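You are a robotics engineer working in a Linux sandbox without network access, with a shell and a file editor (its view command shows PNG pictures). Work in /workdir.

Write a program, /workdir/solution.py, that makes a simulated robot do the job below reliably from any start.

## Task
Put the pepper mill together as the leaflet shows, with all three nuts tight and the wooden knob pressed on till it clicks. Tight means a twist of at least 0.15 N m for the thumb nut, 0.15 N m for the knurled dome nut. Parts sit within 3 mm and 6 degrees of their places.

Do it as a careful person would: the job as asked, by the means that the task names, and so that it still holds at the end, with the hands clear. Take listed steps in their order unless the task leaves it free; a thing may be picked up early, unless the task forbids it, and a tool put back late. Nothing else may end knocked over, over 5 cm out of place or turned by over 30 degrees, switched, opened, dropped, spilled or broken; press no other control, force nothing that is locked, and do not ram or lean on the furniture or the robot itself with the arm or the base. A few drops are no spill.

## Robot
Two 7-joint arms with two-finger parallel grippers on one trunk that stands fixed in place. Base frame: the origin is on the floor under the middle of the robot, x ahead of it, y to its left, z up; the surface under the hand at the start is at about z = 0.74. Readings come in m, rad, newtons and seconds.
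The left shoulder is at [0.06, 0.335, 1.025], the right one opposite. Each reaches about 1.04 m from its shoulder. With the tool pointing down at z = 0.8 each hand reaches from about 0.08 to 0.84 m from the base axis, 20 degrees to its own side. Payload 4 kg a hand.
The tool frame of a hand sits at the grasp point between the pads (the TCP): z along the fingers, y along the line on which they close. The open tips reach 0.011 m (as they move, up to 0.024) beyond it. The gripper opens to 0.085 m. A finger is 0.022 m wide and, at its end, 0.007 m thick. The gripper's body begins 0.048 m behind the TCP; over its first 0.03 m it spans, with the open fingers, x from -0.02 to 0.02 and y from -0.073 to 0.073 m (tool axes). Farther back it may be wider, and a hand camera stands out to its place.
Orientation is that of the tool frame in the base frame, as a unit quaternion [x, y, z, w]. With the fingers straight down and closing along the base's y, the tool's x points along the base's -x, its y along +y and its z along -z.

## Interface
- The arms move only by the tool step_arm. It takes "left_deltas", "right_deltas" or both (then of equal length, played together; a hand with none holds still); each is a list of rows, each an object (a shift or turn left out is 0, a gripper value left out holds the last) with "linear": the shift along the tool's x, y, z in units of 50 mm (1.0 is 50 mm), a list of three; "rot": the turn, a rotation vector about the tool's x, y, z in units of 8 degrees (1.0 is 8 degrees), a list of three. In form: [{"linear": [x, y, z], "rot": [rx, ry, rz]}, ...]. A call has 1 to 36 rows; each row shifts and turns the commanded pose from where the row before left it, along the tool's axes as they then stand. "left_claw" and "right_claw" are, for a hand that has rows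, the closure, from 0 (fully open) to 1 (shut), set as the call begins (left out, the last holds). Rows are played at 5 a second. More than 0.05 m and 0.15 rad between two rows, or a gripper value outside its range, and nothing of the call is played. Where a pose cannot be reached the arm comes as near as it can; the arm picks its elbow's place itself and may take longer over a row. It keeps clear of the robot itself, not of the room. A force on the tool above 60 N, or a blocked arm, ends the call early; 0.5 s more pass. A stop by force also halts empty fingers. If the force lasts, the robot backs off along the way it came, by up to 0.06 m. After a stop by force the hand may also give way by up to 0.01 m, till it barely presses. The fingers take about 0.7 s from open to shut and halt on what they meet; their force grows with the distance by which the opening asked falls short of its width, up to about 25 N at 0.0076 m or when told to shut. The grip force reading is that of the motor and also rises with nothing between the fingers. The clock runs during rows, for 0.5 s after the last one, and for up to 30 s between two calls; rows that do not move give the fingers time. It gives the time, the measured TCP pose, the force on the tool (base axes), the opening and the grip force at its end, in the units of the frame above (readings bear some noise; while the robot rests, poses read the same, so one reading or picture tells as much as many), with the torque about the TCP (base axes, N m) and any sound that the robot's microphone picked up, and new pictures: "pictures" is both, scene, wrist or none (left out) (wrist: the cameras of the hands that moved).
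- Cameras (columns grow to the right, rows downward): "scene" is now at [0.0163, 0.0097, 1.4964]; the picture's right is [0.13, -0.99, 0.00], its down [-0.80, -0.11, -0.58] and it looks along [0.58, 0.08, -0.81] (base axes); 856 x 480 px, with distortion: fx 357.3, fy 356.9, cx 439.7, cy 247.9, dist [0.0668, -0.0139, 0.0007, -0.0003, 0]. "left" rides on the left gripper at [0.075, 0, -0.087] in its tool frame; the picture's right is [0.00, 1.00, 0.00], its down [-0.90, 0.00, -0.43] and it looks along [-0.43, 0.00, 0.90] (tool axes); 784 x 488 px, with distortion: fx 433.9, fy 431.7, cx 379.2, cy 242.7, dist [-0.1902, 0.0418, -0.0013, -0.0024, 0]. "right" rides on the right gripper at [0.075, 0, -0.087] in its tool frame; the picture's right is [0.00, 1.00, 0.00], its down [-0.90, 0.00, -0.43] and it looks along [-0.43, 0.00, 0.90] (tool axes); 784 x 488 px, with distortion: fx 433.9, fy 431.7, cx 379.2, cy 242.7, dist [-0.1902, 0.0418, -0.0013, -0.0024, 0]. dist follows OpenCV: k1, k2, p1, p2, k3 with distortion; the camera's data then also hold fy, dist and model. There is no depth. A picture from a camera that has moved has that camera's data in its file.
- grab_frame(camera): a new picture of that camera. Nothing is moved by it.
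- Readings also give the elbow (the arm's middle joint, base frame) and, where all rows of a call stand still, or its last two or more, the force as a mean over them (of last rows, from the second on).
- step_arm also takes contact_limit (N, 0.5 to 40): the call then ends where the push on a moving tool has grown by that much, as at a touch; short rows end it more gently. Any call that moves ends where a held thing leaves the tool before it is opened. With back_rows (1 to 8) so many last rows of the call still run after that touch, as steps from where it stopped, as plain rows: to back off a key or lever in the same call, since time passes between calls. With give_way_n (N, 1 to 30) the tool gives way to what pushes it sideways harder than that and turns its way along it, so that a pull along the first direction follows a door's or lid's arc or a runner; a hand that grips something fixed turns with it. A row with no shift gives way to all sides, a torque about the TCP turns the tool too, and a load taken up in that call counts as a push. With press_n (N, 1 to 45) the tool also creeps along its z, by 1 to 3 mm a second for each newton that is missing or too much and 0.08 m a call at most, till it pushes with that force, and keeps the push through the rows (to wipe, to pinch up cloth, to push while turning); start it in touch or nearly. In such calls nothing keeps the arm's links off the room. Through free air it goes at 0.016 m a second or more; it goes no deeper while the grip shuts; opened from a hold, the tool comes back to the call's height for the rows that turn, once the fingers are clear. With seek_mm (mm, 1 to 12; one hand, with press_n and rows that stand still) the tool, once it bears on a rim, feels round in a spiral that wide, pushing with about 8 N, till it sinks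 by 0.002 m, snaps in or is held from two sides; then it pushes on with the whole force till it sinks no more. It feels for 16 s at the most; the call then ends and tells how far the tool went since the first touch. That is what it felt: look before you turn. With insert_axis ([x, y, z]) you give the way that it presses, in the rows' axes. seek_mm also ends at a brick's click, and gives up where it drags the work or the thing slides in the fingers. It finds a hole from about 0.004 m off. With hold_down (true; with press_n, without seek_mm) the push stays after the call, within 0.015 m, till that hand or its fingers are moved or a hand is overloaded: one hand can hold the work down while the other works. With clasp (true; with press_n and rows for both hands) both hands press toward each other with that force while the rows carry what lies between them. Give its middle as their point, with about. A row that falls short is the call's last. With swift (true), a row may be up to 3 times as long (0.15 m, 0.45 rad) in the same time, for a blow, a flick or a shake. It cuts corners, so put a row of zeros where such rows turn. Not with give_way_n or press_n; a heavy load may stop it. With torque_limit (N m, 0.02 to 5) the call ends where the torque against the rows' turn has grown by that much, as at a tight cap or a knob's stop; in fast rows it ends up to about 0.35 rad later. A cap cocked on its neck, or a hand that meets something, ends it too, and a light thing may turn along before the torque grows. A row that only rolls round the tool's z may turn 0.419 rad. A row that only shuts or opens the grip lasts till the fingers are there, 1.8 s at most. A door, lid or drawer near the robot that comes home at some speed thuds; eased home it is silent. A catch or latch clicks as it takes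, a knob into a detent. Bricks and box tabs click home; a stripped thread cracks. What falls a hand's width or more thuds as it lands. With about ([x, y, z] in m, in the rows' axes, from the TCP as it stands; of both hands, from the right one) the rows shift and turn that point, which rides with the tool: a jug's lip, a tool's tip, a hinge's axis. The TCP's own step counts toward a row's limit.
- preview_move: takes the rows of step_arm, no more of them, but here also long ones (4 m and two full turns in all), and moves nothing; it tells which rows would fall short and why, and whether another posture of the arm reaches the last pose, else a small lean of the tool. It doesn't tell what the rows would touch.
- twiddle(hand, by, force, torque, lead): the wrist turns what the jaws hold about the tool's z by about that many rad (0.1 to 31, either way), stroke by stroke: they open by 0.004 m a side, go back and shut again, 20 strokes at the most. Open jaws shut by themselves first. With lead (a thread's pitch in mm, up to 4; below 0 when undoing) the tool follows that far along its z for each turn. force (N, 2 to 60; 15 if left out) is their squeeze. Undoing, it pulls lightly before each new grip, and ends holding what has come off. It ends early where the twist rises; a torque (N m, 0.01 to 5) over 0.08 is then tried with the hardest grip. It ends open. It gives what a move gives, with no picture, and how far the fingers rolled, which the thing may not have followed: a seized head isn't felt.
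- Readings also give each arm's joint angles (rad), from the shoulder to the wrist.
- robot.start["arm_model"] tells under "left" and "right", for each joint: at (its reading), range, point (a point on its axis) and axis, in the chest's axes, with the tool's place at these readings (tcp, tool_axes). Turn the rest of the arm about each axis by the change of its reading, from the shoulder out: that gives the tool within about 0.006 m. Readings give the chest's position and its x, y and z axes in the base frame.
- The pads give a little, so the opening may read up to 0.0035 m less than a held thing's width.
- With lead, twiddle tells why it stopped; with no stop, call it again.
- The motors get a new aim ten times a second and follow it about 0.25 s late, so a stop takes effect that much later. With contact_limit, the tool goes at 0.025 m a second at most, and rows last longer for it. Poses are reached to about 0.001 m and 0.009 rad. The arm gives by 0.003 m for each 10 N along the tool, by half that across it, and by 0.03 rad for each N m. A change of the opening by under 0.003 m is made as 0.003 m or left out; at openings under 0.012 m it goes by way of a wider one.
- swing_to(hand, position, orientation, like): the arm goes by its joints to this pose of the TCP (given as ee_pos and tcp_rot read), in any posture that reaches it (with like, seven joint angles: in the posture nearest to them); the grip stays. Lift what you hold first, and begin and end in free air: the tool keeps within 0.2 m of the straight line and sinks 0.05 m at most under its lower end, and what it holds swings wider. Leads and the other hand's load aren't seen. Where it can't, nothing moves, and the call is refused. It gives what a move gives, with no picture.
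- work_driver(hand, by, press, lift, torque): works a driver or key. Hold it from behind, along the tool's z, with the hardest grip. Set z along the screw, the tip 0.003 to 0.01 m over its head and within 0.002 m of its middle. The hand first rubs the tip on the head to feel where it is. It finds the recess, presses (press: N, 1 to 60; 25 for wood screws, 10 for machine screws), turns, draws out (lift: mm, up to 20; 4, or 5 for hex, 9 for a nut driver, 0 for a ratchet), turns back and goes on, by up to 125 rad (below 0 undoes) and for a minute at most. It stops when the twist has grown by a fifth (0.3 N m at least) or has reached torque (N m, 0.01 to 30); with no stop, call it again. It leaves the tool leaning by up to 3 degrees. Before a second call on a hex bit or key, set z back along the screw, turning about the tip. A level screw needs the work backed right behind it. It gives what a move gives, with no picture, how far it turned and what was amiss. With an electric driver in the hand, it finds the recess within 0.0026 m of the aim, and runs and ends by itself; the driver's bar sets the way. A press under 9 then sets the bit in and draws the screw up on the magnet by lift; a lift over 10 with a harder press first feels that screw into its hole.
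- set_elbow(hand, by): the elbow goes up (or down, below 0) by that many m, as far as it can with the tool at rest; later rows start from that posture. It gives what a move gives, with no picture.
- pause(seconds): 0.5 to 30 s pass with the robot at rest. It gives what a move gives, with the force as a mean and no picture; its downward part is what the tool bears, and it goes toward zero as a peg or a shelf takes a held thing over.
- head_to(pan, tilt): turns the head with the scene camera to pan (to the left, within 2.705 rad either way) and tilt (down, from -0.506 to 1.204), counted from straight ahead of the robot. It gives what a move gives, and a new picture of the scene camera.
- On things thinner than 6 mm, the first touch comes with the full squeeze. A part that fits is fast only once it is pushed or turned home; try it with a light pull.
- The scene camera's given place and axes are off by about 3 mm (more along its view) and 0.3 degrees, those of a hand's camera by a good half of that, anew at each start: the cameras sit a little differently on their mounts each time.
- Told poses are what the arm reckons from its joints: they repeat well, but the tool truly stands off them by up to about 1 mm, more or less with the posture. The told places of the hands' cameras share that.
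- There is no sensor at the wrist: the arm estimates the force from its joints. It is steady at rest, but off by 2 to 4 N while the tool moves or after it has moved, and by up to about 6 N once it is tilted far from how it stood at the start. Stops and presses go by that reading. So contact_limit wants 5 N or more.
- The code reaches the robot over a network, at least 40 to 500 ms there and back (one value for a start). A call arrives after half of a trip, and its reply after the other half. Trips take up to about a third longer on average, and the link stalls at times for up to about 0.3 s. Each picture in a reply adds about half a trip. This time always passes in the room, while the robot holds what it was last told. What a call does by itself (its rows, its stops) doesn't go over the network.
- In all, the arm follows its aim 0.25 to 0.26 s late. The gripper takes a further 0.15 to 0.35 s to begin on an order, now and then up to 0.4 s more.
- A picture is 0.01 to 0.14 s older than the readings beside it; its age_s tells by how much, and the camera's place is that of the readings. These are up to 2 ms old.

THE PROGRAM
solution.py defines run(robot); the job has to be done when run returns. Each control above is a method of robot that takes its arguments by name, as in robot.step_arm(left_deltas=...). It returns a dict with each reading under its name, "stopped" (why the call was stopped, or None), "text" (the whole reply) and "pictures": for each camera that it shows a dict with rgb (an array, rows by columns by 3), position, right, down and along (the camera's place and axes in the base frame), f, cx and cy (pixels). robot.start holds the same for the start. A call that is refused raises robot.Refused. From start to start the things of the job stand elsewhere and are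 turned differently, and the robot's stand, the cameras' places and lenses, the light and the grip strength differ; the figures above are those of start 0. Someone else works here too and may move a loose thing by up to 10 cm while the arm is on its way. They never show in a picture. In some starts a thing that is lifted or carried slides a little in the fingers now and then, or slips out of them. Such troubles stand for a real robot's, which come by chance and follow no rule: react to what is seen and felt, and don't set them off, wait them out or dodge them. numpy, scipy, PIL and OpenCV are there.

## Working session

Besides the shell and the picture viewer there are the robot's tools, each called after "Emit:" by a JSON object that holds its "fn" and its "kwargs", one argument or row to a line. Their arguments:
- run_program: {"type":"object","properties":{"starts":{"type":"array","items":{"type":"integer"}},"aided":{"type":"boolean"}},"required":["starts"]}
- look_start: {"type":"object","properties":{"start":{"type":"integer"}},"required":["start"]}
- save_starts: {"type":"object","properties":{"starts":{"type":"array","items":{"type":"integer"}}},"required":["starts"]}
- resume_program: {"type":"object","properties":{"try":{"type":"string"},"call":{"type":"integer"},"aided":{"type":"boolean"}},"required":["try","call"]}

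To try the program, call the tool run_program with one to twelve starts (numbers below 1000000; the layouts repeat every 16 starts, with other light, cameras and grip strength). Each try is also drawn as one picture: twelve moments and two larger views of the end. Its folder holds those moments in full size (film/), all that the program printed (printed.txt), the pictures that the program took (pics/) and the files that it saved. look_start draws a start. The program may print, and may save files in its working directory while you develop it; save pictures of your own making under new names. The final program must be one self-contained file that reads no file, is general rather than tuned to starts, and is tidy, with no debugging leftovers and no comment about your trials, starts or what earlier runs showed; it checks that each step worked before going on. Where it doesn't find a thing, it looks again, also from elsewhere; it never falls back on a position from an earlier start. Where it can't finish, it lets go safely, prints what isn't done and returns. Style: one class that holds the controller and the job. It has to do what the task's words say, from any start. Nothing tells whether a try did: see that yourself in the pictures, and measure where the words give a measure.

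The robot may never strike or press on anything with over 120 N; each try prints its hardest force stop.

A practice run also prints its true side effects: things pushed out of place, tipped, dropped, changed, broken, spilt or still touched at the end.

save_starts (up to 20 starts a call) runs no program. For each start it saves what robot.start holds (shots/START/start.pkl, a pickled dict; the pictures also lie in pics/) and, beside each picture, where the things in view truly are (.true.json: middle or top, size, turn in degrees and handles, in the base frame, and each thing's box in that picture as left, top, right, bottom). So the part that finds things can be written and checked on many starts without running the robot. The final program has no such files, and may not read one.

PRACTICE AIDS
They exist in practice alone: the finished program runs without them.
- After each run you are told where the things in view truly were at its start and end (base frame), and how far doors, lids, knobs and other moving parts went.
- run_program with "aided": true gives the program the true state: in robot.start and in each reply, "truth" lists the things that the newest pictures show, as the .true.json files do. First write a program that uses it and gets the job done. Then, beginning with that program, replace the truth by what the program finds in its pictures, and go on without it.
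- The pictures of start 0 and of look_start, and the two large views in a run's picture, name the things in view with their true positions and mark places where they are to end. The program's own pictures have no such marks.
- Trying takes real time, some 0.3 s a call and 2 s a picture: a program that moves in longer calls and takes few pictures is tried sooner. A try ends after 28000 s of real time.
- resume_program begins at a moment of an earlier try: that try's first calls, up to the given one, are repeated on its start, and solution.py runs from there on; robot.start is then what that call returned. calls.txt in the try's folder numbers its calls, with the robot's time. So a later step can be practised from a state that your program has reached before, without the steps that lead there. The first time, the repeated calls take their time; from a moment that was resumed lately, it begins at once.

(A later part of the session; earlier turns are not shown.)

Emit:
{"fn": "run_program", "kwargs": {
  "starts": [16,55,59,66,68,69,72,73,74,76,78,79]
}}

```text
start 16: the program ran to its end; ended at 1710 s after 590 calls; force stops 0; side effects: none; picture: runs/023_start16/film.png
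truly, at the start (base frame, m): pepper mill case middle [0.556, 0.092, 0.807], turned -82.0 degrees; mill drawer middle [0.49, 0.434, 0.765], turned 15.0 degrees; square outer burr middle [0.482, 0.286, 0.763], turned 20.0 degrees; mill shaft middle [0.648, 0.279, 0.803], turned -99.0 degrees; cone burr middle [0.702, 0.46, 0.769], turned 162.0 degrees; copper hopper middle [0.653, 0.379, 0.768], turned -99.0 degrees; mill bridge middle [0.687, -0.198, 0.76], turned -90.0 degrees; brass bush middle [0.539, -0.021, 0.748], turned 118.0 degrees; steel collar middle [0.575, -0.2, 0.752], turned -90.0 degrees; mill crank middle [0.635, -0.192, 0.769], turned -90.0 degrees; thumb nut middle [0.645, -0.086, 0.755], turned -44.0 degrees; thumb nut middle [0.587, -0.144, 0.755], turned 100.0 degrees; knurled dome nut middle [0.41, -0.046, 0.749], turned -45.0 degrees; wooden crank knob middle [0.696, 0.06, 0.757], turned -33.0 degrees; large white board middle [0.577, 0.381, 0.759], turned -99.0 degrees; ribbed white board middle [0.595, -0.2, 0.75], turned -90.0 degrees
truly, at the end (base frame, m): pepper mill case middle [0.561, 0.093, 0.807], turned -83.0 degrees; mill drawer middle [0.545, 0.09, 0.765], turned -84.0 degrees; square outer burr middle [0.556, 0.092, 0.813], turned -174.0 degrees; cone burr middle [0.556, 0.092, 0.825], turned 5.0 degrees; copper hopper middle [0.556, 0.092, 0.835], turned 56.0 degrees; mill bridge middle [0.555, 0.093, 0.859], turned -83.0 degrees; steel collar middle [0.556, 0.092, 0.876], turned 175.0 degrees; mill crank middle [0.561, 0.054, 0.893], turned -84.0 degrees; thumb nut middle [0.561, 0.042, 0.87], turned -78.0 degrees; thumb nut middle [0.55, 0.142, 0.87], turned -157.0 degrees; knurled dome nut middle [0.556, 0.091,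 0.898], turned 96.0 degrees; wooden crank knob middle [0.565, 0.015, 0.905], turned -148.0 degrees; folded orange t-shirt middle [0.555, -0.475, 0.771], turned -89.0 degrees; white cake box right side middle [0.418, 0.749, 0.741], turned to -0.0 degrees (shut 90.0, open 0.0); folded grey t-shirt middle [0.565, -0.471, 0.75], turned -91.0 degrees; white cake box right back ear middle [0.524, 0.75, 0.741], turned to 0.0 degrees (shut 90.0, open 0.0)
truly, parts that move: white cake box right side turns from 90 (shut) to 0 (open) degrees: -0 at the start, -0 to -0 on the way, -0 at the end; white cake box right back ear turns from 90 (shut) to 0 (open) degrees: 0 at the start, 0 to 0 on the way, 0 at the end; white cake box right lid wing turns from 90 (shut) to 0 (open) degrees: 0 at the start, 0 to 0 on the way, 0 at the end

start 55: the program ran to its end; ended at 1779 s after 544 calls; force stops 0; side effects: none; picture: runs/023_start55/film.png
truly, at the start (base frame, m): pepper mill case middle [0.583, 0.017, 0.807], turned -57.0 degrees; mill drawer middle [0.452, 0.414, 0.763], turned 55.0 degrees; square outer burr middle [0.462, 0.265, 0.76], turned -160.0 degrees; mill shaft middle [0.68, 0.26, 0.803], turned -90.0 degrees; cone burr middle [0.688, 0.213, 0.764], turned 118.0 degrees; copper hopper middle [0.684, 0.388, 0.768], turned -151.0 degrees; mill bridge middle [0.687, -0.248, 0.76], turned -90.0 degrees; brass bush middle [0.611, -0.327, 0.756], turned 46.0 degrees; steel collar middle [0.575, -0.25, 0.752], turned -90.0 degrees; mill crank middle [0.635, -0.242, 0.769], turned -90.0 degrees; thumb nut middle [0.506, -0.324, 0.755], turned 16.0 degrees; thumb nut middle [0.356, -0.261, 0.747], turned 25.0 degrees; knurled dome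 nut middle [0.539, -0.368, 0.757], turned 21.0 degrees; wooden crank knob middle [0.413, -0.025, 0.757], turned 22.0 degrees; ribbed white board middle [0.595, -0.25, 0.75], turned -90.0 degrees; folded orange t-shirt middle [0.555, -0.524, 0.771], turned -89.0 degrees
truly, at the end (base frame, m): pepper mill case middle [0.582, 0.017, 0.807], turned -57.0 degrees; mill drawer middle [0.57, 0.008, 0.765], turned -57.0 degrees; square outer burr middle [0.578, 0.014, 0.813], turned -57.0 degrees; mill shaft middle [0.578, 0.014, 0.845], turned 117.0 degrees; cone burr middle [0.578, 0.014, 0.825], turned 131.0 degrees; copper hopper middle [0.579, 0.013, 0.835], turned -179.0 degrees; mill bridge middle [0.577, 0.015, 0.859], turned -57.0 degrees; brass bush middle [0.578, 0.014, 0.863], turned 105.0 degrees; steel collar middle [0.578, 0.014, 0.876], turned -153.0 degrees; mill crank middle [0.599, -0.018, 0.893], turned -56.0 degrees; thumb nut middle [0.551, 0.056, 0.87], turned -44.0 degrees; thumb nut middle [0.605, -0.028, 0.87], turned -83.0 degrees; knurled dome nut middle [0.578, 0.013, 0.898], turned -11.0 degrees; wooden crank knob middle [0.621, -0.051, 0.905], turned 145.0 degrees; folded orange t-shirt middle [0.555, -0.524, 0.771], turned -89.0 degrees; white cake box right side middle [0.418, 0.699, 0.741], turned to -0.0 degrees (shut 90.0, open 0.0)
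truly, parts that move: white cake box right side turns from 90 (shut) to 0 (open) degrees: -0 at the start, -0 to -0 on the way, -0 at the end; white cake box right back ear turns from 90 (shut) to 0 (open) degrees: 0 at the start, 0 to 0 on the way, 0 at the end

start 59: the program ran to its end; ended at 1619 s after 548 calls; force stops 0; side effects: none; picture: runs/023_start59/film.png
truly, at the start (base frame, m): pepper mill case middle [0.614, -0.041, 0.807], turned -104.0 degrees; mill drawer middle [0.5, 0.314, 0.764], turned -18.0 degrees; square outer burr middle [0.854, 0.253, 0.755], turned 44.0 degrees; mill shaft middle [0.712, 0.146, 0.803], turned -91.0 degrees; cone burr middle [0.639, 0.19, 0.769], turned -85.0 degrees; copper hopper middle [0.659, 0.333, 0.768], turned -129.0 degrees; mill bridge middle [0.737, -0.348, 0.76], turned -90.0 degrees; brass bush middle [0.508, -0.162, 0.748], turned -161.0 degrees; steel collar middle [0.625, -0.35, 0.752], turned -90.0 degrees; mill crank middle [0.685, -0.342, 0.769], turned -90.0 degrees; thumb nut middle [0.42, 0.007, 0.747], turned 162.0 degrees; thumb nut middle [0.422, -0.079, 0.747], turned 86.0 degrees; knurled dome nut middle [0.578, -0.328, 0.757], turned 166.0 degrees; wooden crank knob middle [0.542, -0.21, 0.752], turned 31.0 degrees; ribbed white board middle [0.645, -0.35, 0.75], turned -90.0 degrees; large white board middle [0.629, 0.238, 0.759], turned -91.0 degrees
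truly, at the end (base frame, m): pepper mill case middle [0.622, -0.043, 0.807], turned -105.0 degrees; mill drawer middle [0.606, -0.038, 0.765], turned -105.0 degrees; square outer burr middle [0.617, -0.042, 0.813], turned -15.0 degrees; cone burr middle [0.617, -0.042, 0.825], turned 82.0 degrees; copper hopper middle [0.617, -0.042, 0.835], turned -83.0 degrees; mill bridge middle [0.617, -0.042, 0.859], turned -104.0 degrees; brass bush middle [0.617, -0.043, 0.863], turned 156.0 degrees; steel collar middle [0.617, -0.043, 0.876], turned 169.0 degrees; mill crank middle [0.608, -0.08, 0.893], turned -105.0 degrees; thumb nut middle [0.604, -0.09, 0.87], turned 83.0 degrees; thumb nut middle [0.63, 0.006, 0.87], turned -75.0 degrees; knurled dome nut middle [0.617, -0.044, 0.898], turned 95.0 degrees; wooden crank knob middle [0.597, -0.118, 0.905], turned 46.0 degrees; white cake box right side middle [0.468, 0.6, 0.741], turned to -0.0 degrees (shut 90.0, open 0.0); white cake box right front ear middle [0.361, 0.6, 0.741], turned to -0.0 degrees (shut 90.0, open 0.0); white cake box middle [0.468, 0.71, 0.741], turned -90.0 degrees
truly, parts that move: white cake box right front ear turns from 90 (shut) to 0 (open) degrees: -0 at the start, -0 to -0 on the way, -0 at the end; white cake box right side turns from 90 (shut) to 0 (open) degrees: -0 at the start, -0 to -0 on the way, -0 at the end; white cake box right back ear turns from 90 (shut) to 0 (open) degrees: 0 at the start, 0 to 0 on the way, 0 at the end; white cake box right lid wing turns from 90 (shut) to 0 (open) degrees: 0 at the start, 0 to 0 on the way, 0 at the end

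start 66: the program ran to its end; ended at 1696 s after 571 calls; force stops 0; side effects: none; picture: runs/023_start66/film.png
truly, at the start (base frame, m): pepper mill case middle [0.576, 0.025, 0.807], turned -85.0 degrees; mill drawer middle [0.523, 0.461, 0.763], turned -169.0 degrees; square outer burr middle [0.464, 0.15, 0.755], turned -147.0 degrees; mill shaft middle [0.677, 0.232, 0.803], turned -90.0 degrees; cone burr middle [0.638, 0.316, 0.769], turned -61.0 degrees; copper hopper middle [0.864, 0.29, 0.76], turned -5.0 degrees; mill bridge middle [0.687, -0.298, 0.76], turned -90.0 degrees; brass bush middle [0.638, -0.209, 0.756], turned 123.0 degrees; steel collar middle [0.575, -0.3, 0.752], turned -90.0 degrees; mill crank middle [0.635, -0.292, 0.769], turned -90.0 degrees; thumb nut middle [0.526, -0.412, 0.755], turned -146.0 degrees; thumb nut middle [0.358, -0.26, 0.747], turned -21.0 degrees; knurled dome nut middle [0.615, -0.418, 0.757], turned 90.0 degrees; wooden crank knob middle [0.567, -0.218, 0.765], turned 100.0 degrees; ribbed white board middle [0.595, -0.3, 0.75], turned -90.0 degrees; large white board middle [0.592, 0.322, 0.759], turned -90.0 degrees
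truly, at the end (base frame, m): pepper mill case middle [0.578, 0.027, 0.807], turned -86.0 degrees; mill drawer middle [0.561, 0.026, 0.765], turned -86.0 degrees; square outer burr middle [0.573, 0.027, 0.813], turned 4.0 degrees; cone burr middle [0.573, 0.027, 0.825], turned 166.0 degrees; copper hopper middle [0.573, 0.027, 0.835], turned -16.0 degrees; mill bridge middle [0.574, 0.028, 0.859], turned -86.0 degrees; brass bush middle [0.573, 0.027, 0.863], turned 148.0 degrees; steel collar middle [0.573, 0.027, 0.876], turned -170.0 degrees; mill crank middle [0.576, -0.011, 0.893], turned -86.0 degrees; thumb nut middle [0.576, -0.023, 0.87], turned -160.0 degrees; thumb nut middle [0.57, 0.077, 0.87], turned -155.0 degrees; knurled dome nut middle [0.573, 0.026, 0.898], turned 4.0 degrees; wooden crank knob middle [0.579, -0.051, 0.905], turned 133.0 degrees; folded orange t-shirt middle [0.555, -0.574, 0.771], turned -89.0 degrees; white cake box right side middle [0.418, 0.649, 0.741], turned to -0.0 degrees (shut 90.0, open 0.0); white cake box right back ear middle [0.523, 0.65, 0.741], turned to 0.0 degrees (shut 90.0, open 0.0)
truly, parts that move: white cake box right side turns from 90 (shut) to 0 (open) degrees: -0 at the start, -0 to -0 on the way, -0 at the end; white cake box right back ear turns from 90 (shut) to 0 (open) degrees: 0 at the start, 0 to 0 on the way, 0 at the end; white cake box right lid wing turns from 90 (shut) to 0 (open) degrees: 0 at the start, 0 to 0 on the way, 0 at the end; white cake box right front ear turns from 90 (shut) to 0 (open) degrees: -0 at the start, -0 to -0 on the way, -0 at the end

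start 68: the program ran to its end; ended at 1570 s after 526 calls; force stops 0; side effects: none; picture: runs/023_start68/film.png
truly, at the start (base frame, m): pepper mill case middle [0.571, 0.066, 0.807], turned -89.0 degrees; mill drawer middle [0.474, 0.458, 0.765], turned 68.0 degrees; square outer burr middle [0.446, 0.332, 0.761], turned -167.0 degrees; mill shaft middle [0.662, 0.327, 0.803], turned -84.0 degrees; cone burr middle [0.614, 0.529, 0.769], turned 161.0 degrees; copper hopper middle [0.79, 0.418, 0.76], turned 35.0 degrees; mill bridge middle [0.687, -0.198, 0.76], turned -90.0 degrees; brass bush middle [0.742, -0.222, 0.748], turned 19.0 degrees; steel collar middle [0.575, -0.2, 0.752], turned -90.0 degrees; mill crank middle [0.635, -0.192, 0.769], turned -90.0 degrees; thumb nut middle [0.407, 0.187, 0.747], turned 170.0 degrees; thumb nut middle [0.619, -0.288, 0.755], turned 172.0 degrees; knurled dome nut middle [0.497, -0.3, 0.757], turned -125.0 degrees; wooden crank knob middle [0.691, -0.314, 0.765], turned 178.0 degrees; large white board middle [0.568, 0.407, 0.759], turned -84.0 degrees; mill leaflet middle [0.847, 0.076, 0.873], turned -93.0 degrees
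truly, at the end (base frame, m): pepper mill case middle [0.572, 0.066, 0.807], turned -89.0 degrees; mill drawer middle [0.555, 0.065, 0.765], turned -89.0 degrees; square outer burr middle [0.567, 0.065, 0.813], turned -89.0 degrees; cone burr middle [0.567, 0.066, 0.825], turned -4.0 degrees; copper hopper middle [0.567, 0.066, 0.835], turned 67.0 degrees; mill bridge middle [0.567, 0.066, 0.859], turned -89.0 degrees; brass bush middle [0.567, 0.065, 0.863], turned -70.0 degrees; steel collar middle [0.567, 0.065, 0.876], turned -178.0 degrees; mill crank middle [0.567, 0.027, 0.893], turned -89.0 degrees; thumb nut middle [0.568, 0.016, 0.87], turned -160.0 degrees; thumb nut middle [0.566, 0.116, 0.87], turned -70.0 degrees; knurled dome nut middle [0.567, 0.064, 0.898], turned 157.0 degrees; wooden crank knob middle [0.568, -0.013, 0.905], turned -153.0 degrees; folded orange t-shirt middle [0.555, -0.474, 0.771], turned -89.0 degrees; white cake box right side middle [0.418, 0.749, 0.741], turned to -0.0 degrees (shut 90.0, open 0.0); folded grey t-shirt middle [0.565, -0.47, 0.75], turned -91.0 degrees
truly, parts that move: white cake box right back ear turns from 90 (shut) to 0 (open) degrees: 0 at the start, 0 to 0 on the way, 0 at the end; white cake box right lid wing turns from 90 (shut) to 0 (open) degrees: 0 at the start, 0 to 0 on the way, 0 at the end; white cake box right side turns from 90 (shut) to 0 (open) degrees: -0 at the start, -0 to -0 on the way, -0 at the end

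start 69: the program ran to its end; ended at 1751 s after 612 calls; force stops 0; side effects: none; picture: runs/023_start69/film.png
truly, at the start (base frame, m): pepper mill case middle [0.587, 0.022, 0.807], turned -80.0 degrees; mill drawer middle [0.517, 0.418, 0.764], turned -20.0 degrees; square outer burr middle [0.453, 0.227, 0.755], turned -41.0 degrees; mill shaft middle [0.73, 0.26, 0.803], turned -90.0 degrees; cone burr middle [0.509, 0.3, 0.765], turned -69.0 degrees; copper hopper middle [0.699, 0.454, 0.768], turned 169.0 degrees; mill bridge middle [0.737, -0.248, 0.76], turned -90.0 degrees; brass bush middle [0.582, -0.279, 0.756], turned 88.0 degrees; steel collar middle [0.625, -0.25, 0.752], turned -90.0 degrees; mill crank middle [0.685, -0.242, 0.769], turned -90.0 degrees; thumb nut middle [0.41, -0.026, 0.747], turned 140.0 degrees; thumb nut middle [0.718, -0.002, 0.747], turned 127.0 degrees; knurled dome nut middle [0.648, -0.102, 0.749], turned 180.0 degrees; wooden crank knob middle [0.596, -0.104, 0.757], turned 75.0 degrees; large white board middle [0.645, 0.35, 0.759], turned -90.0 degrees; ribbed white board middle [0.645, -0.25, 0.75], turned -90.0 degrees
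truly, at the end (base frame, m): pepper mill case middle [0.591, 0.023, 0.807], turned -82.0 degrees; mill drawer middle [0.575, 0.021, 0.765], turned -82.0 degrees; square outer burr middle [0.586, 0.023, 0.813], turned -172.0 degrees; cone burr middle [0.586, 0.023, 0.825], turned 35.0 degrees; copper hopper middle [0.587, 0.022, 0.835], turned -121.0 degrees; mill bridge middle [0.586, 0.023, 0.859], turned 98.0 degrees; brass bush middle [0.587, 0.022, 0.863], turned 117.0 degrees; steel collar middle [0.587, 0.022, 0.876], turned 179.0 degrees; mill crank middle [0.592, -0.016, 0.893], turned -82.0 degrees; thumb nut middle [0.593, -0.027, 0.87], turned -93.0 degrees; thumb nut middle [0.579, 0.072, 0.87], turned 149.0 degrees; knurled dome nut middle [0.587, 0.021, 0.898], turned 52.0 degrees; wooden crank knob middle [0.598, -0.055, 0.905], turned 83.0 degrees; white cake box right side middle [0.468, 0.7, 0.741], turned to -0.0 degrees (shut 90.0, open 0.0); white cake box right front ear middle [0.361, 0.7, 0.741], turned to -0.0 degrees (shut 90.0, open 0.0); folded orange t-shirt middle [0.605, -0.524, 0.771], turned -89.0 degrees
truly, parts that move: white cake box right front ear turns from 90 (shut) to 0 (open) degrees: -0 at the start, -0 to -0 on the way, -0 at the end; white cake box right side turns from 90 (shut) to 0 (open) degrees: -0 at the start, -0 to -0 on the way, -0 at the end; white cake box right back ear turns from 90 (shut) to 0 (open) degrees: 0 at the start, 0 to 0 on the way, 0 at the end; white cake box right lid wing turns from 90 (shut) to 0 (open) degrees: 0 at the start, 0 to 0 on the way, 0 at the end

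start 72: the program ran to its end; ended at 1741 s after 552 calls; force stops 0; side effects: none; picture: runs/023_start72/film.png
truly, at the start (base frame, m): pepper mill case middle [0.671, 0.061, 0.807], turned -90.0 degrees; mill drawer middle [0.632, 0.373, 0.765], turned -87.0 degrees; square outer burr middle [0.767, 0.493, 0.755], turned 83.0 degrees; mill shaft middle [0.767, 0.231, 0.803], turned -87.0 degrees; cone burr middle [0.603, 0.255, 0.769], turned 130.0 degrees; copper hopper middle [0.766, 0.396, 0.768], turned -140.0 degrees; mill bridge middle [0.787, -0.248, 0.76], turned -90.0 degrees; brass bush middle [0.547, -0.269, 0.748], turned 168.0 degrees; steel collar middle [0.675, -0.25, 0.752], turned -90.0 degrees; mill crank middle [0.735, -0.242, 0.769], turned -90.0 degrees; thumb nut middle [0.623, -0.323, 0.755], turned -15.0 degrees; thumb nut middle [0.762, -0.085, 0.747], turned 150.0 degrees; knurled dome nut middle [0.446, -0.228, 0.749], turned 144.0 degrees; wooden crank knob middle [0.481, -0.367, 0.757], turned 33.0 degrees; ribbed white board middle [0.695, -0.25, 0.75], turned -90.0 degrees; folded orange t-shirt middle [0.655, -0.524, 0.771], turned -89.0 degrees
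truly, at the end (base frame, m): pepper mill case middle [0.672, 0.061, 0.807], turned -90.0 degrees; mill drawer middle [0.656, 0.061, 0.765], turned -90.0 degrees; square outer burr middle [0.668, 0.061, 0.813], turned 0.0 degrees; cone burr middle [0.667, 0.061, 0.825], turned -51.0 degrees; copper hopper middle [0.667, 0.061, 0.835], turned -101.0 degrees; mill bridge middle [0.667, 0.062, 0.859], turned -90.0 degrees; brass bush middle [0.668, 0.061, 0.863], turned 144.0 degrees; steel collar middle [0.668, 0.061, 0.876], turned -108.0 degrees; mill crank middle [0.668, 0.023, 0.893], turned -89.0 degrees; thumb nut middle [0.667, 0.111, 0.87], turned 116.0 degrees; thumb nut middle [0.667, 0.011, 0.87], turned 118.0 degrees; knurled dome nut middle [0.668, 0.06, 0.898], turned -45.0 degrees; wooden crank knob middle [0.669, -0.017, 0.905], turned -163.0 degrees; white cake box right front ear middle [0.411, 0.7, 0.741], turned to -0.0 degrees (shut 90.0, open 0.0); white cake box right side middle [0.518, 0.7, 0.741], turned to -0.0 degrees (shut 90.0, open 0.0); folded orange t-shirt middle [0.655, -0.524, 0.771], turned -89.0 degrees
truly, parts that move: white cake box right front ear turns from 90 (shut) to 0 (open) degrees: -0 at the start, -0 to -0 on the way, -0 at the end; white cake box right back ear turns from 90 (shut) to 0 (open) degrees: 0 at the start, 0 to 0 on the way, 0 at the end; white cake box right lid wing turns from 90 (shut) to 0 (open) degrees: 0 at the start, 0 to 0 on the way, 0 at the end; white cake box right side turns from 90 (shut) to 0 (open) degrees: -0 at the start, -0 to -0 on the way, -0 at the end

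start 73: the program ran to its end; ended at 1543 s after 522 calls; force stops 0; side effects: none; picture: runs/023_start73/film.png
truly, at the start (base frame, m): pepper mill case middle [0.578, 0.022, 0.807], turned -92.0 degrees; mill drawer middle [0.652, 0.454, 0.765], turned -99.0 degrees; square outer burr middle [0.504, 0.314, 0.76], turned -12.0 degrees; mill shaft middle [0.718, 0.236, 0.803], turned -93.0 degrees; cone burr middle [0.496, 0.165, 0.761], turned -28.0 degrees; copper hopper middle [0.713, 0.336, 0.768], turned -93.0 degrees; mill bridge middle [0.73, -0.307, 0.76], turned -93.0 degrees; brass bush middle [0.564, -0.299, 0.756], turned 127.0 degrees; steel collar middle [0.618, -0.303, 0.752], turned -93.0 degrees; mill crank middle [0.678, -0.299, 0.769], turned -93.0 degrees; thumb nut middle [0.713, -0.075, 0.747], turned 61.0 degrees; thumb nut middle [0.618, -0.103, 0.747], turned 131.0 degrees; knurled dome nut middle [0.554, -0.43, 0.754], turned -97.0 degrees; wooden crank knob middle [0.744, -0.41, 0.765], turned 92.0 degrees; ribbed white board middle [0.638, -0.304, 0.75], turned -93.0 degrees; large white board middle [0.637, 0.33, 0.759], turned -93.0 degrees
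truly, at the end (base frame, m): pepper mill case middle [0.579, 0.023, 0.807], turned -92.0 degrees; mill drawer middle [0.561, 0.024, 0.765], turned -92.0 degrees; square outer burr middle [0.575, 0.023, 0.813], turned 88.0 degrees; cone burr middle [0.574, 0.022, 0.825], turned -151.0 degrees; copper hopper middle [0.574, 0.023, 0.835], turned -122.0 degrees; mill bridge middle [0.574, 0.022, 0.859], turned -92.0 degrees; brass bush middle [0.574, 0.022, 0.863], turned 169.0 degrees; steel collar middle [0.574, 0.021, 0.876], turned -159.0 degrees; mill crank middle [0.574, -0.017, 0.893], turned -91.0 degrees; thumb nut middle [0.576, 0.073, 0.87], turned 40.0 degrees; thumb nut middle [0.573, -0.027, 0.87], turned 64.0 degrees; knurled dome nut middle [0.574, 0.021, 0.898], turned -1.0 degrees; wooden crank knob middle [0.573, -0.057, 0.904], turned -46.0 degrees; white cake box right side middle [0.468, 0.65, 0.741], turned to -0.0 degrees (shut 90.0, open 0.0); white cake box right front ear middle [0.361, 0.65, 0.741], turned to -0.0 degrees (shut 90.0, open 0.0); folded orange t-shirt middle [0.605, -0.574, 0.771], turned -89.0 degrees
truly, parts that move: white cake box right front ear turns from 90 (shut) to 0 (open) degrees: -0 at the start, -0 to -0 on the way, -0 at the end; white cake box right side turns from 90 (shut) to 0 (open) degrees: -0 at the start, -0 to -0 on the way, -0 at the end; white cake box right back ear turns from 90 (shut) to 0 (open) degrees: 0 at the start, 0 to 0 on the way, 0 at the end; white cake box right lid wing turns from 90 (shut) to 0 (open) degrees: 0 at the start, 0 to 0 on the way, 0 at the end

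start 74: the program ran to its end; ended at 1608 s after 519 calls; force stops 0; side effects: none; picture: runs/023_start74/film.png
truly, at the start (base frame, m): pepper mill case middle [0.582, 0.116, 0.807], turned -90.0 degrees; mill drawer middle [0.493, 0.417, 0.765], turned 114.0 degrees; square outer burr middle [0.677, 0.355, 0.763], turned 60.0 degrees; mill shaft middle [0.692, 0.307, 0.803], turned -97.0 degrees; cone burr middle [0.674, 0.263, 0.765], turned 51.0 degrees; copper hopper middle [0.804, 0.427, 0.76], turned 113.0 degrees; mill bridge middle [0.737, -0.198, 0.76], turned -90.0 degrees; brass bush middle [0.666, -0.269, 0.756], turned -26.0 degrees; steel collar middle [0.625, -0.2, 0.752], turned -90.0 degrees; mill crank middle [0.685, -0.192, 0.769], turned -90.0 degrees; thumb nut middle [0.806, -0.153, 0.747], turned -151.0 degrees; thumb nut middle [0.686, -0.032, 0.747], turned 139.0 degrees; knurled dome nut middle [0.661, -0.096, 0.757], turned 13.0 degrees; wooden crank knob middle [0.497, -0.003, 0.757], turned -11.0 degrees; large white board middle [0.618, 0.406, 0.759], turned -97.0 degrees; ribbed white board middle [0.645, -0.2, 0.75], turned -90.0 degrees
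truly, at the end (base frame, m): pepper mill case middle [0.585, 0.117, 0.807], turned -90.0 degrees; mill drawer middle [0.567, 0.117, 0.765], turned -90.0 degrees; square outer burr middle [0.58, 0.118, 0.813], turned -90.0 degrees; cone burr middle [0.58, 0.117, 0.825], turned -96.0 degrees; copper hopper middle [0.579, 0.117, 0.835], turned 96.0 degrees; mill bridge middle [0.58, 0.118, 0.859], turned -90.0 degrees; steel collar middle [0.579, 0.117, 0.876], turned -167.0 degrees; mill crank middle [0.579, 0.079, 0.893], turned -89.0 degrees; thumb nut middle [0.58, 0.167, 0.87], turned -147.0 degrees; thumb nut middle [0.58, 0.067, 0.87], turned 81.0 degrees; knurled dome nut middle [0.578, 0.116, 0.898], turned 0.0 degrees; wooden crank knob middle [0.579, 0.039, 0.905], turned -131.0 degrees; white cake box right side middle [0.468, 0.75, 0.741], turned to -0.0 degrees (shut 90.0, open 0.0); white cake box right front ear middle [0.361, 0.75, 0.741], turned to -0.0 degrees (shut 90.0, open 0.0); folded orange t-shirt middle [0.605, -0.474, 0.771], turned -89.0 degrees; white cake box right back ear middle [0.573, 0.75, 0.741], turned to 0.0 degrees (shut 90.0, open 0.0)
truly, parts that move: white cake box right side turns from 90 (shut) to 0 (open) degrees: -0 at the start, -0 to -0 on the way, -0 at the end; white cake box right lid wing turns from 90 (shut) to 0 (open) degrees: 0 at the start, 0 to 0 on the way, 0 at the end; white cake box right front ear turns from 90 (shut) to 0 (open) degrees: -0 at the start, -0 to -0 on the way, -0 at the end; white cake box right back ear turns from 90 (shut) to 0 (open) degrees: 0 at the start, 0 to 0 on the way, 0 at the end

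start 76: the program ran to its end; ended at 1625 s after 565 calls; force stops 0; side effects: none; picture: runs/023_start76/film.png
truly, at the start (base frame, m): pepper mill case middle [0.53, 0.036, 0.807], turned -90.0 degrees; mill drawer middle [0.347, 0.312, 0.757], turned -171.0 degrees; square outer burr middle [0.453, 0.306, 0.763], turned 89.0 degrees; mill shaft middle [0.626, 0.218, 0.803], turned -105.0 degrees; cone burr middle [0.472, 0.21, 0.764], turned -15.0 degrees; copper hopper middle [0.704, 0.324, 0.766], turned 126.0 degrees; mill bridge middle [0.687, -0.298, 0.76], turned -90.0 degrees; brass bush middle [0.661, -0.068, 0.748], turned 33.0 degrees; steel collar middle [0.575, -0.3, 0.752], turned -90.0 degrees; mill crank middle [0.635, -0.292, 0.769], turned -90.0 degrees; thumb nut middle [0.53, -0.351, 0.755], turned 36.0 degrees; thumb nut middle [0.64, -0.428, 0.751], turned -6.0 degrees; knurled dome nut middle [0.673, -0.172, 0.755], turned 60.0 degrees; wooden crank knob middle [0.458, -0.366, 0.752], turned -119.0 degrees; large white board middle [0.567, 0.326, 0.759], turned -105.0 degrees; mill leaflet middle [0.821, 0.035, 0.873], turned -91.0 degrees
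truly, at the end (base frame, m): pepper mill case middle [0.531, 0.037, 0.807], turned -91.0 degrees; mill drawer middle [0.513, 0.037, 0.765], turned -91.0 degrees; square outer burr middle [0.527, 0.037, 0.813], turned -91.0 degrees; cone burr middle [0.526, 0.037, 0.825], turned -5.0 degrees; copper hopper middle [0.526, 0.037, 0.835], turned 159.0 degrees; mill bridge middle [0.526, 0.037, 0.859], turned -91.0 degrees; steel collar middle [0.525, 0.036, 0.876], turned -161.0 degrees; mill crank middle [0.526, -0.002, 0.893], turned -88.0 degrees; thumb nut middle [0.527, 0.087, 0.87], turned -176.0 degrees; thumb nut middle [0.525, -0.013, 0.87], turned 99.0 degrees; knurled dome nut middle [0.525, 0.035, 0.898], turned -43.0 degrees; wooden crank knob middle [0.528, -0.042, 0.905], turned -79.0 degrees; folded orange t-shirt middle [0.555, -0.574, 0.771], turned -89.0 degrees; white cake box right side middle [0.418, 0.649, 0.741], turned to -0.0 degrees (shut 90.0, open 0.0); white cake box right back ear middle [0.523, 0.65, 0.741], turned to 0.0 degrees (shut 90.0, open 0.0); folded grey t-shirt middle [0.565, -0.57, 0.75], turned -91.0 degrees
truly, parts that move: white cake box right side turns from 90 (shut) to 0 (open) degrees: -0 at the start, -0 to -0 on the way, -0 at the end; white cake box right back ear turns from 90 (shut) to 0 (open) degrees: 0 at the start, 0 to 0 on the way, 0 at the end

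start 78: the program ran to its end; ended at 925 s after 352 calls; force stops 0; side effects: mill nut is still touched; picture: runs/023_start78/film.png
truly, at the start (base frame, m): pepper mill case middle [0.518, 0.111, 0.807], turned -81.0 degrees; mill drawer middle [0.568, 0.533, 0.764], turned -2.0 degrees; square outer burr middle [0.575, 0.292, 0.763], turned -160.0 degrees; mill shaft middle [0.68, 0.31, 0.803], turned -90.0 degrees; cone burr middle [0.413, 0.321, 0.761], turned -158.0 degrees; copper hopper middle [0.767, 0.451, 0.76], turned 88.0 degrees; mill bridge middle [0.674, -0.205, 0.76], turned -87.0 degrees; brass bush middle [0.559, -0.081, 0.75], turned -7.0 degrees; steel collar middle [0.562, -0.213, 0.752], turned -87.0 degrees; mill crank middle [0.622, -0.202, 0.769], turned -87.0 degrees; thumb nut middle [0.644, 0.183, 0.747], turned -29.0 degrees; thumb nut middle [0.529, -0.326, 0.755], turned 146.0 degrees; knurled dome nut middle [0.497, -0.039, 0.749], turned -17.0 degrees; wooden crank knob middle [0.47, -0.252, 0.765], turned -116.0 degrees; ribbed white board middle [0.582, -0.212, 0.75], turned -87.0 degrees; large white board middle [0.595, 0.4, 0.759], turned -90.0 degrees
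truly, at the end (base frame, m): pepper mill case middle [0.518, 0.112, 0.807], turned -81.0 degrees; mill drawer middle [0.5, 0.109, 0.765], turned -81.0 degrees; square outer burr middle [0.513, 0.112, 0.813], turned 9.0 degrees; mill shaft middle [0.513, 0.111, 0.845], turned -81.0 degrees; cone burr middle [0.513, 0.111, 0.825], turned 16.0 degrees; copper hopper middle [0.513, 0.111, 0.835], turned -115.0 degrees; mill bridge middle [0.514, 0.112, 0.859], turned -81.0 degrees; brass bush middle [0.559, -0.081, 0.75], turned -7.0 degrees; steel collar middle [0.562, -0.213, 0.752], turned -87.0 degrees; mill crank middle [0.622, -0.202, 0.769], turned -87.0 degrees; thumb nut middle [0.506, 0.161, 0.87], turned -37.0 degrees; thumb nut middle [0.52, -0.042, 0.832], turned -108.0 degrees; knurled dome nut middle [0.497, -0.039, 0.749], turned -17.0 degrees; wooden crank knob middle [0.47, -0.252, 0.765], turned -116.0 degrees; ribbed white board middle [0.582, -0.212, 0.75], turned -87.0 degrees; white cake box right side middle [0.418, 0.749, 0.741], turned to -0.0 degrees (shut 90.0, open 0.0)
truly, parts that move: white cake box right back ear turns from 90 (shut) to 0 (open) degrees: 0 at the start, 0 to 0 on the way, 0 at the end; white cake box right lid wing turns from 90 (shut) to 0 (open) degrees: 0 at the start, 0 to 0 on the way, 0 at the end; white cake box right side turns from 90 (shut) to 0 (open) degrees: -0 at the start, -0 to -0 on the way, -0 at the end
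Not done: right thumb nut, bush, collar, crank, dome nut, knob (an arm fell short of its goal).
The hands could not be taken clear (an arm fell short of its goal).

start 79: the program ran to its end; ended at 2003 s after 662 calls; force stops 0; side effects: none; picture: runs/023_start79/film.png
truly, at the start (base frame, m): pepper mill case middle [0.583, 0.067, 0.807], turned -93.0 degrees; mill drawer middle [0.527, 0.474, 0.765], turned 87.0 degrees; square outer burr middle [0.553, 0.329, 0.763], turned 57.0 degrees; mill shaft middle [0.703, 0.286, 0.803], turned -88.0 degrees; cone burr middle [0.715, 0.206, 0.761], turned -111.0 degrees; copper hopper middle [0.893, 0.377, 0.76], turned 143.0 degrees; mill bridge middle [0.737, -0.248, 0.76], turned -90.0 degrees; brass bush middle [0.612, -0.192, 0.756], turned 54.0 degrees; steel collar middle [0.625, -0.25, 0.752], turned -90.0 degrees; mill crank middle [0.685, -0.242, 0.769], turned -90.0 degrees; thumb nut middle [0.579, -0.069, 0.747], turned 108.0 degrees; thumb nut middle [0.709, -0.157, 0.755], turned -73.0 degrees; knurled dome nut middle [0.639, -0.379, 0.754], turned -155.0 degrees; wooden crank knob middle [0.796, -0.246, 0.757], turned 172.0 degrees; ribbed white board middle [0.645, -0.25, 0.75], turned -90.0 degrees
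truly, at the end (base frame, m): pepper mill case middle [0.584, 0.067, 0.807], turned -93.0 degrees; mill drawer middle [0.567, 0.067, 0.765], turned -93.0 degrees; square outer burr middle [0.579, 0.067, 0.813], turned -93.0 degrees; mill shaft middle [0.579, 0.066, 0.845], turned -100.0 degrees; cone burr middle [0.579, 0.067, 0.825], turned 112.0 degrees; copper hopper middle [0.579, 0.067, 0.835], turned 18.0 degrees; mill bridge middle [0.579, 0.067, 0.859], turned -93.0 degrees; brass bush middle [0.579, 0.066, 0.863], turned 77.0 degrees; steel collar middle [0.579, 0.066, 0.876], turned 171.0 degrees; mill crank middle [0.577, 0.028, 0.893], turned -93.0 degrees; thumb nut middle [0.576, 0.017, 0.87], turned 1.0 degrees; thumb nut middle [0.581, 0.117, 0.87], turned -119.0 degrees; knurled dome nut middle [0.579, 0.065, 0.898], turned 108.0 degrees; wooden crank knob middle [0.575, -0.012, 0.905], turned 108.0 degrees; white cake box right side middle [0.468, 0.7, 0.741], turned to -0.0 degrees (shut 90.0, open 0.0); white cake box right front ear middle [0.361, 0.7, 0.741], turned to -0.0 degrees (shut 90.0, open 0.0)
truly, parts that move: white cake box right front ear turns from 90 (shut) to 0 (open) degrees: -0 at the start, -0 to -0 on the way, -0 at the end; white cake box right side turns from 90 (shut) to 0 (open) degrees: -0 at the start, -0 to -0 on the way, -0 at the end; white cake box right back ear turns from 90 (shut) to 0 (open) degrees: 0 at the start, 0 to 0 on the way, 0 at the end
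```

```bash
cd /workdir; ls runs/023_start78 runs/023_start78/pics | head -30; tail -75 runs/023_start78/calls.txt | tr '\n' ';'; ls runs/023_start78/pics | tail -12; cat runs/023_*/printed.txt
```

```text
runs/023_start78:
calls.txt
film
film.png
pics
printed.txt
solution.py

runs/023_start78/pics:
000_left.json
000_left.png
000_right.json
000_right.png
000_scene.json
000_scene.png
002_left.json
002_left.png
003_right.json
003_right.png
006_left.json
006_left.png
007_right.json
007_right.png
009_left.json
009_left.png
010_right.json
010_right.png
013_left.json
013_left.png
014_right.json
277 594.5 s grab_frame;278 595.0 s grab_frame;279 597.5 s step_arm;280 598.6 s step_arm;281 599.8 s step_arm;282 604.4 s step_arm;283 607.1 s step_arm;284 609.9 s step_arm;285 676.7 s twiddle;286 748.5 s pause;287 749.9 s step_arm;288 752.3 s step_arm;289 754.9 s step_arm;290 763.2 s step_arm;291 765.4 s step_arm;292 767.2 s step_arm;293 771.2 s step_arm;294 781.1 s step_arm;295 783.9 s step_arm;296 784.2 s grab_frame;297 784.6 s grab_frame;298 787.8 s step_arm;299 789.0 s step_arm;300 790.1 s step_arm;301 795.5 s step_arm;302 798.2 s step_arm;303 801.0 s step_arm;304 822.0 s twiddle;305 834.3 s twiddle;306 835.3 s step_arm;307 836.7 s step_arm;308 838.7 s step_arm;309 841.6 s step_arm;310 841.9 s grab_frame;311 842.3 s grab_frame;312 851.2 s step_arm;313 855.8 s step_arm;314 857.2 s step_arm;315 857.5 s grab_frame;316 860.6 s step_arm;317 860.8 s grab_frame;318 866.5 s step_arm;319 870.9 s step_arm;320 871.1 s grab_frame;321 874.1 s step_arm;322 875.5 s step_arm;323 875.8 s grab_frame;324 877.4 s step_arm;325 879.1 s step_arm;326 886.9 s step_arm;327 888.2 s step_arm;328 890.0 s pause;329 891.5 s step_arm;330 892.9 s step_arm;331 894.7 s pause;332 896.1 s step_arm;333 897.5 s step_arm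;334 899.3 s pause;335 900.9 s step_arm;336 902.3 s step_arm;337 904.0 s pause;338 905.5 s step_arm;339 906.9 s step_arm;340 908.6 s pause;341 910.1 s step_arm;342 911.5 s step_arm;343 913.2 s pause;344 914.6 s step_arm;345 916.0 s step_arm;346 917.8 s pause;347 919.2 s step_arm;348 920.6 s step_arm;349 922.4 s pause;350 923.9 s step_arm;351 925.2 s step_arm;357_left.json
357_left.png
358_right.json
358_right.png
362_right.json
362_right.png
364_right.json
364_right.png
367_right.json
367_right.png
370_right.json
370_right.png
Not done: right thumb nut, bush, collar, crank, dome nut, knob (an arm fell short of its goal).
The hands could not be taken clear (an arm fell short of its goal).
```

View /workdir/runs/023_start78/film.png

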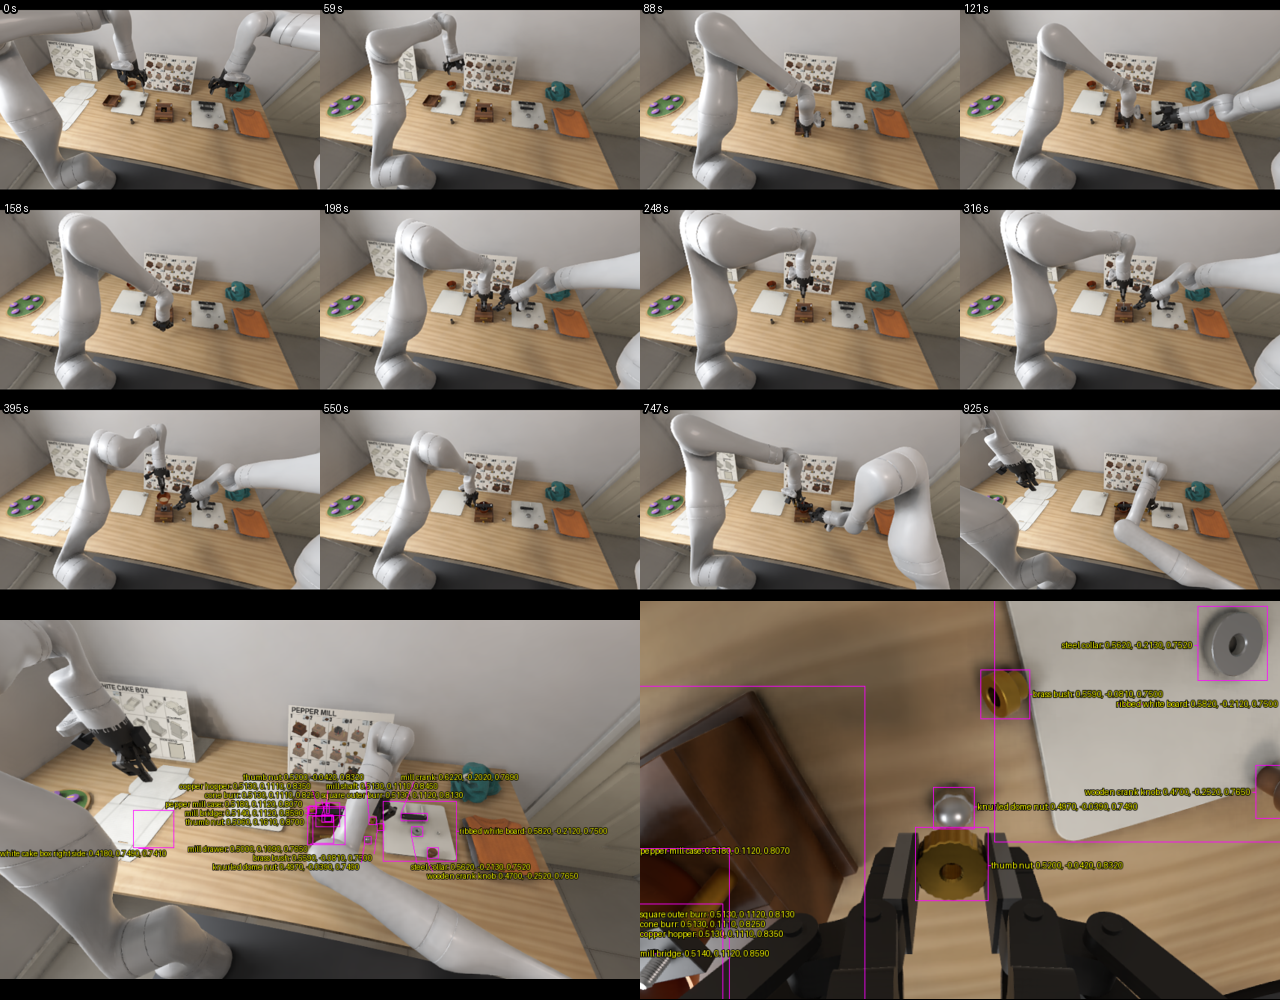

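```bash
cd /workdir; cat runs/023_start78/pics/364_right.json; echo; ls runs/023_start78/film; for d in runs/023_*; do echo $d $(wc -l < $d/calls.txt) pauses $(grep -c pause $d/calls.txt) swings $(grep -c swing_to $d/calls.txt) twiddles $(grep -c twiddle $d/calls.txt); done; grep -B3 -A1 pause runs/023_start{16,55,59,66,68,69,72,73,74,76,79}/calls.txt | grep pause; cat dev/jt.py; cat dev/rec.py | head -60
```

```text
{"position": [0.5956, -0.3799, 0.916], "right": [-0.6411, -0.7674, -0.0042], "down": [-0.6787, 0.5644, 0.47], "along": [-0.3583, 0.3042, -0.8826], "f": 433.9, "cx": 379.2, "cy": 242.7, "fy": 431.7, "dist": [-0.1902, 0.0418, -0.0013, -0.0024, 0], "model": "radial", "age_s": 0.035}
00_0s.png
01_59s.png
02_88s.png
03_121s.png
04_158s.png
05_198s.png
06_248s.png
07_316s.png
08_395s.png
09_550s.png
10_747s.png
11_925s.png
runs/023_start16 589 pauses 5 swings 0 twiddles 11
runs/023_start55 544 pauses 2 swings 0 twiddles 12
runs/023_start59 548 pauses 1 swings 0 twiddles 12
runs/023_start66 571 pauses 2 swings 0 twiddles 12
runs/023_start68 526 pauses 1 swings 0 twiddles 12
runs/023_start69 611 pauses 3 swings 0 twiddles 11
runs/023_start72 551 pauses 3 swings 1 twiddles 12
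runs/023_start73 522 pauses 1 swings 0 twiddles 12
runs/023_start74 519 pauses 1 swings 0 twiddles 12
runs/023_start76 565 pauses 2 swings 0 twiddles 12
runs/023_start78 351 pauses 10 swings 0 twiddles 3
runs/023_start79 662 pauses 4 swings 0 twiddles 13
runs/023_start16/calls.txt:33 79.5 s pause
runs/023_start16/calls.txt:201 383.1 s pause
runs/023_start16/calls.txt:308 734.0 s pause
runs/023_start16/calls.txt:493 1320.2 s pause
runs/023_start16/calls.txt:586 1700.7 s pause
runs/023_start55/calls.txt:29 83.8 s pause
runs/023_start55/calls.txt:541 1769.5 s pause
runs/023_start59/calls.txt:545 1610.0 s pause
runs/023_start66/calls.txt:420 1189.9 s pause
runs/023_start66/calls.txt:568 1687.0 s pause
runs/023_start68/calls.txt:523 1560.7 s pause
runs/023_start69/calls.txt:239 471.3 s pause
runs/023_start69/calls.txt:317 758.4 s pause
runs/023_start69/calls.txt:608 1742.0 s pause
runs/023_start72/calls.txt:183 389.9 s pause
runs/023_start72/calls.txt:292 754.3 s pause
runs/023_start72/calls.txt:548 1731.3 s pause
runs/023_start73/calls.txt:520 1536.6 s pause
runs/023_start74/calls.txt:516 1598.6 s pause
runs/023_start76/calls.txt:136 242.8 s pause
runs/023_start76/calls.txt:562 1615.2 s pause
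runs/023_start79/calls.txt:84 163.0 s pause
runs/023_start79/calls.txt:313 810.3 s pause
runs/023_start79/calls.txt:553 1582.1 s pause
runs/023_start79/calls.txt:658 1988.3 s pause
from lib import *
import sys
run=sys.argv[1]; a,b=int(sys.argv[2]),int(sys.argv[3])
last={}
for f in sorted(glob.glob(f'/workdir/runs/{run}/v[0-9]*.pkl')):
    n=int(f[-8:-5])
    if a<=n<=b and f[-5]!='s':
        st=L(f)['st']
        o=[]
        for h in HANDS:
            q=np.degrees(st[h+'_joint angles']).round(0)
            if h not in last or abs(last[h]-q).max()>3:
                T=toolT(st,h); l,y=lean_and_yaw(T)
                o.append(f"{h[0]} q{q} e{(np.array(st[h+'_elbow'])*1000).round()} p{T[:3,3].round()} lean{norm(l):.0f} y{y:.0f}")
            last[h]=q
        if o: print(n,' | '.join(o))


import pickle as _pickle, time as _time, sys as _sys
class _Recorder:
    def __init__(s, robot):
        s._r = robot; s.start = robot.start; s.Refused = robot.Refused; s.n = 0; s.st = dict(robot.start); s.t0 = _time.time()
        s.log = open('log.txt', 'w'); s._save(robot.start, 'start')
    def _save(s, o, who):
        for c, p in (o.get('pictures') or {}).items():
            q = {k: v for k, v in p.items() if k != 'rgb'}; q['png'] = cv2.imencode('.png', p['rgb'], [16, 3])[1]
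            _pickle.dump({'pic': q, 'truth': o.get('truth'), 'who': who, 'st': {k: v for k, v in s.st.items() if k not in ('pictures', 'text', 'truth')}}, open(f'v{s.n:03d}{c[0]}.pkl', 'wb'))
    def __getattr__(s, name):
        def call(**k):
            f = _sys._getframe(1); who = []
            while f and len(who) < 7 and f.f_code.co_name != 'run': who.append(f.f_code.co_name); f = f.f_back
            who = '<'.join(w for w in who if w not in ('play', 'go', 'look', '<lambda>', '<listcomp>', '<genexpr>'))
            s.n += 1
            try: o = getattr(s._r, name)(**k)
            except Exception as e:
                print(s.n, name, who, 'REFUSED', e, file=s.log, flush=True); raise
            s.st.update(o); s._save(o, who)
            args = {a: (len(b) if a.endswith('deltas') else round(b, 3) if isinstance(b, float) else b) for a, b in k.items()}
            hs = [h for h in ('left', 'right') if h + '_deltas' in k or k.get('hand') == h]
            known = ('ee_pos', 'tcp_rot', 'force', 'moment', 'finger_gap', 'joint angles', 'elbow', 'chest position', 'chest axes', 'head pan, tilt', 'time')
            extra = [l for l in o.get('text', '').split('\n') if not l.split(':')[0].endswith(known) and 'allow a turn' not in l] if name != 'grab_frame' else []
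            print(s.n, f"t={s.st['time']} w={_time.time() - s.t0:.0f}", name, who, args, *[f"{h[0]}:{np.round(np.array(s.st[h + '_ee_pos']) * 1000, 1).tolist()} F{s.st[h + '_force']} g{s.st[h + '_finger_gap'] * 1000:.1f}/{s.st[h + '_gripper_force']} q67={s.st[h + '_joint angles'][5:]}" for h in hs], 'STOP ' + str(o['stopped']) if o.get('stopped') else '', *extra, file=s.log, flush=True)
            return o
        return call
```

```bash
cd /workdir; for s in 16:308 69:317 72:292 79:313 78:286; do r=${s%:*}; n=${s#*:}; echo "$r: $(sed -n "$((n-4)),$((n+22))p" runs/023_start$r/calls.txt | cut -d' ' -f2,4 | tr '\n' ';')"; done; grep -h REFUSED runs/0[12]*/log.txt | cut -c1-250 | sort | uniq -c | head; ls -la --time-style=full-iso runs/023_start78/pics | awk '{print $7,$9}' | grep png | sed -n '100,135p' | tr '\n' ';' | cut -c1-1500
```

```text
16: 592.4 step_arm;595.0 step_arm;597.7 step_arm;662.3 twiddle;734.0 pause;736.4 step_arm;738.8 step_arm;747.0 step_arm;749.6 step_arm;751.3 step_arm;755.1 step_arm;760.7 step_arm;760.8 grab_frame;761.0 grab_frame;763.5 step_arm;764.5 step_arm;765.6 step_arm;770.0 step_arm;772.6 step_arm;775.2 step_arm;794.9 twiddle;806.2 twiddle;807.5 step_arm;808.8 step_arm;810.7 step_arm;813.9 step_arm;814.0 grab_frame;
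69: 613.5 step_arm;616.1 step_arm;618.7 step_arm;685.0 twiddle;758.4 pause;760.8 step_arm;763.2 step_arm;771.1 step_arm;773.5 step_arm;775.1 step_arm;779.3 step_arm;784.8 step_arm;784.9 grab_frame;785.1 grab_frame;787.8 step_arm;788.8 step_arm;789.8 step_arm;794.4 step_arm;797.0 step_arm;799.6 step_arm;819.8 twiddle;831.0 twiddle;832.3 step_arm;833.5 step_arm;835.5 step_arm;838.1 step_arm;838.2 grab_frame;
72: 611.1 step_arm;613.8 step_arm;616.5 step_arm;682.1 twiddle;754.3 pause;755.6 step_arm;758.0 step_arm;760.4 step_arm;768.4 step_arm;770.1 step_arm;774.4 step_arm;780.3 step_arm;780.5 grab_frame;780.8 grab_frame;783.4 step_arm;784.5 step_arm;785.6 step_arm;789.4 step_arm;792.1 step_arm;794.8 step_arm;823.8 twiddle;835.1 twiddle;836.5 step_arm;838.5 step_arm;840.4 step_arm;843.1 step_arm;843.3 grab_frame;
79: 805.7 step_arm;805.8 grab_frame;807.1 step_arm;808.7 step_arm;810.3 pause;810.8 step_arm;815.3 step_arm;820.7 step_arm;820.8 grab_frame;825.3 step_arm;825.4 grab_frame;845.1 step_arm;845.2 grab_frame;847.8 step_arm;848.9 step_arm;849.0 grab_frame;850.5 step_arm;852.1 step_arm;859.1 step_arm;861.1 step_arm;863.3 step_arm;865.7 step_arm;866.9 step_arm;868.5 step_arm;874.0 step_arm;874.1 grab_frame;878.2 step_arm;
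78: 604.4 step_arm;607.1 step_arm;609.9 step_arm;676.7 twiddle;748.5 pause;749.9 step_arm;752.3 step_arm;754.9 step_arm;763.2 step_arm;765.4 step_arm;767.2 step_arm;771.2 step_arm;781.1 step_arm;783.9 step_arm;784.2 grab_frame;784.6 grab_frame;787.8 step_arm;789.0 step_arm;790.1 step_arm;795.5 step_arm;798.2 step_arm;801.0 step_arm;822.0 twiddle;834.3 twiddle;835.3 step_arm;836.7 step_arm;838.7 step_arm;
00:00:00.000000000 291_left.png;00:00:00.000000000 295_left.png;00:00:00.000000000 300_left.png;00:00:00.000000000 301_right.png;00:00:00.000000000 303_left.png;00:00:00.000000000 304_right.png;00:00:00.000000000 313_left.png;00:00:00.000000000 314_right.png;00:00:00.000000000 318_left.png;00:00:00.000000000 319_right.png;00:00:00.000000000 341_left.png;00:00:00.000000000 342_right.png;00:00:00.000000000 357_left.png;00:00:00.000000000 358_right.png;00:00:00.000000000 362_right.png;00:00:00.000000000 364_right.png;00:00:00.000000000 367_right.png;00:00:00.000000000 370_right.png;
```

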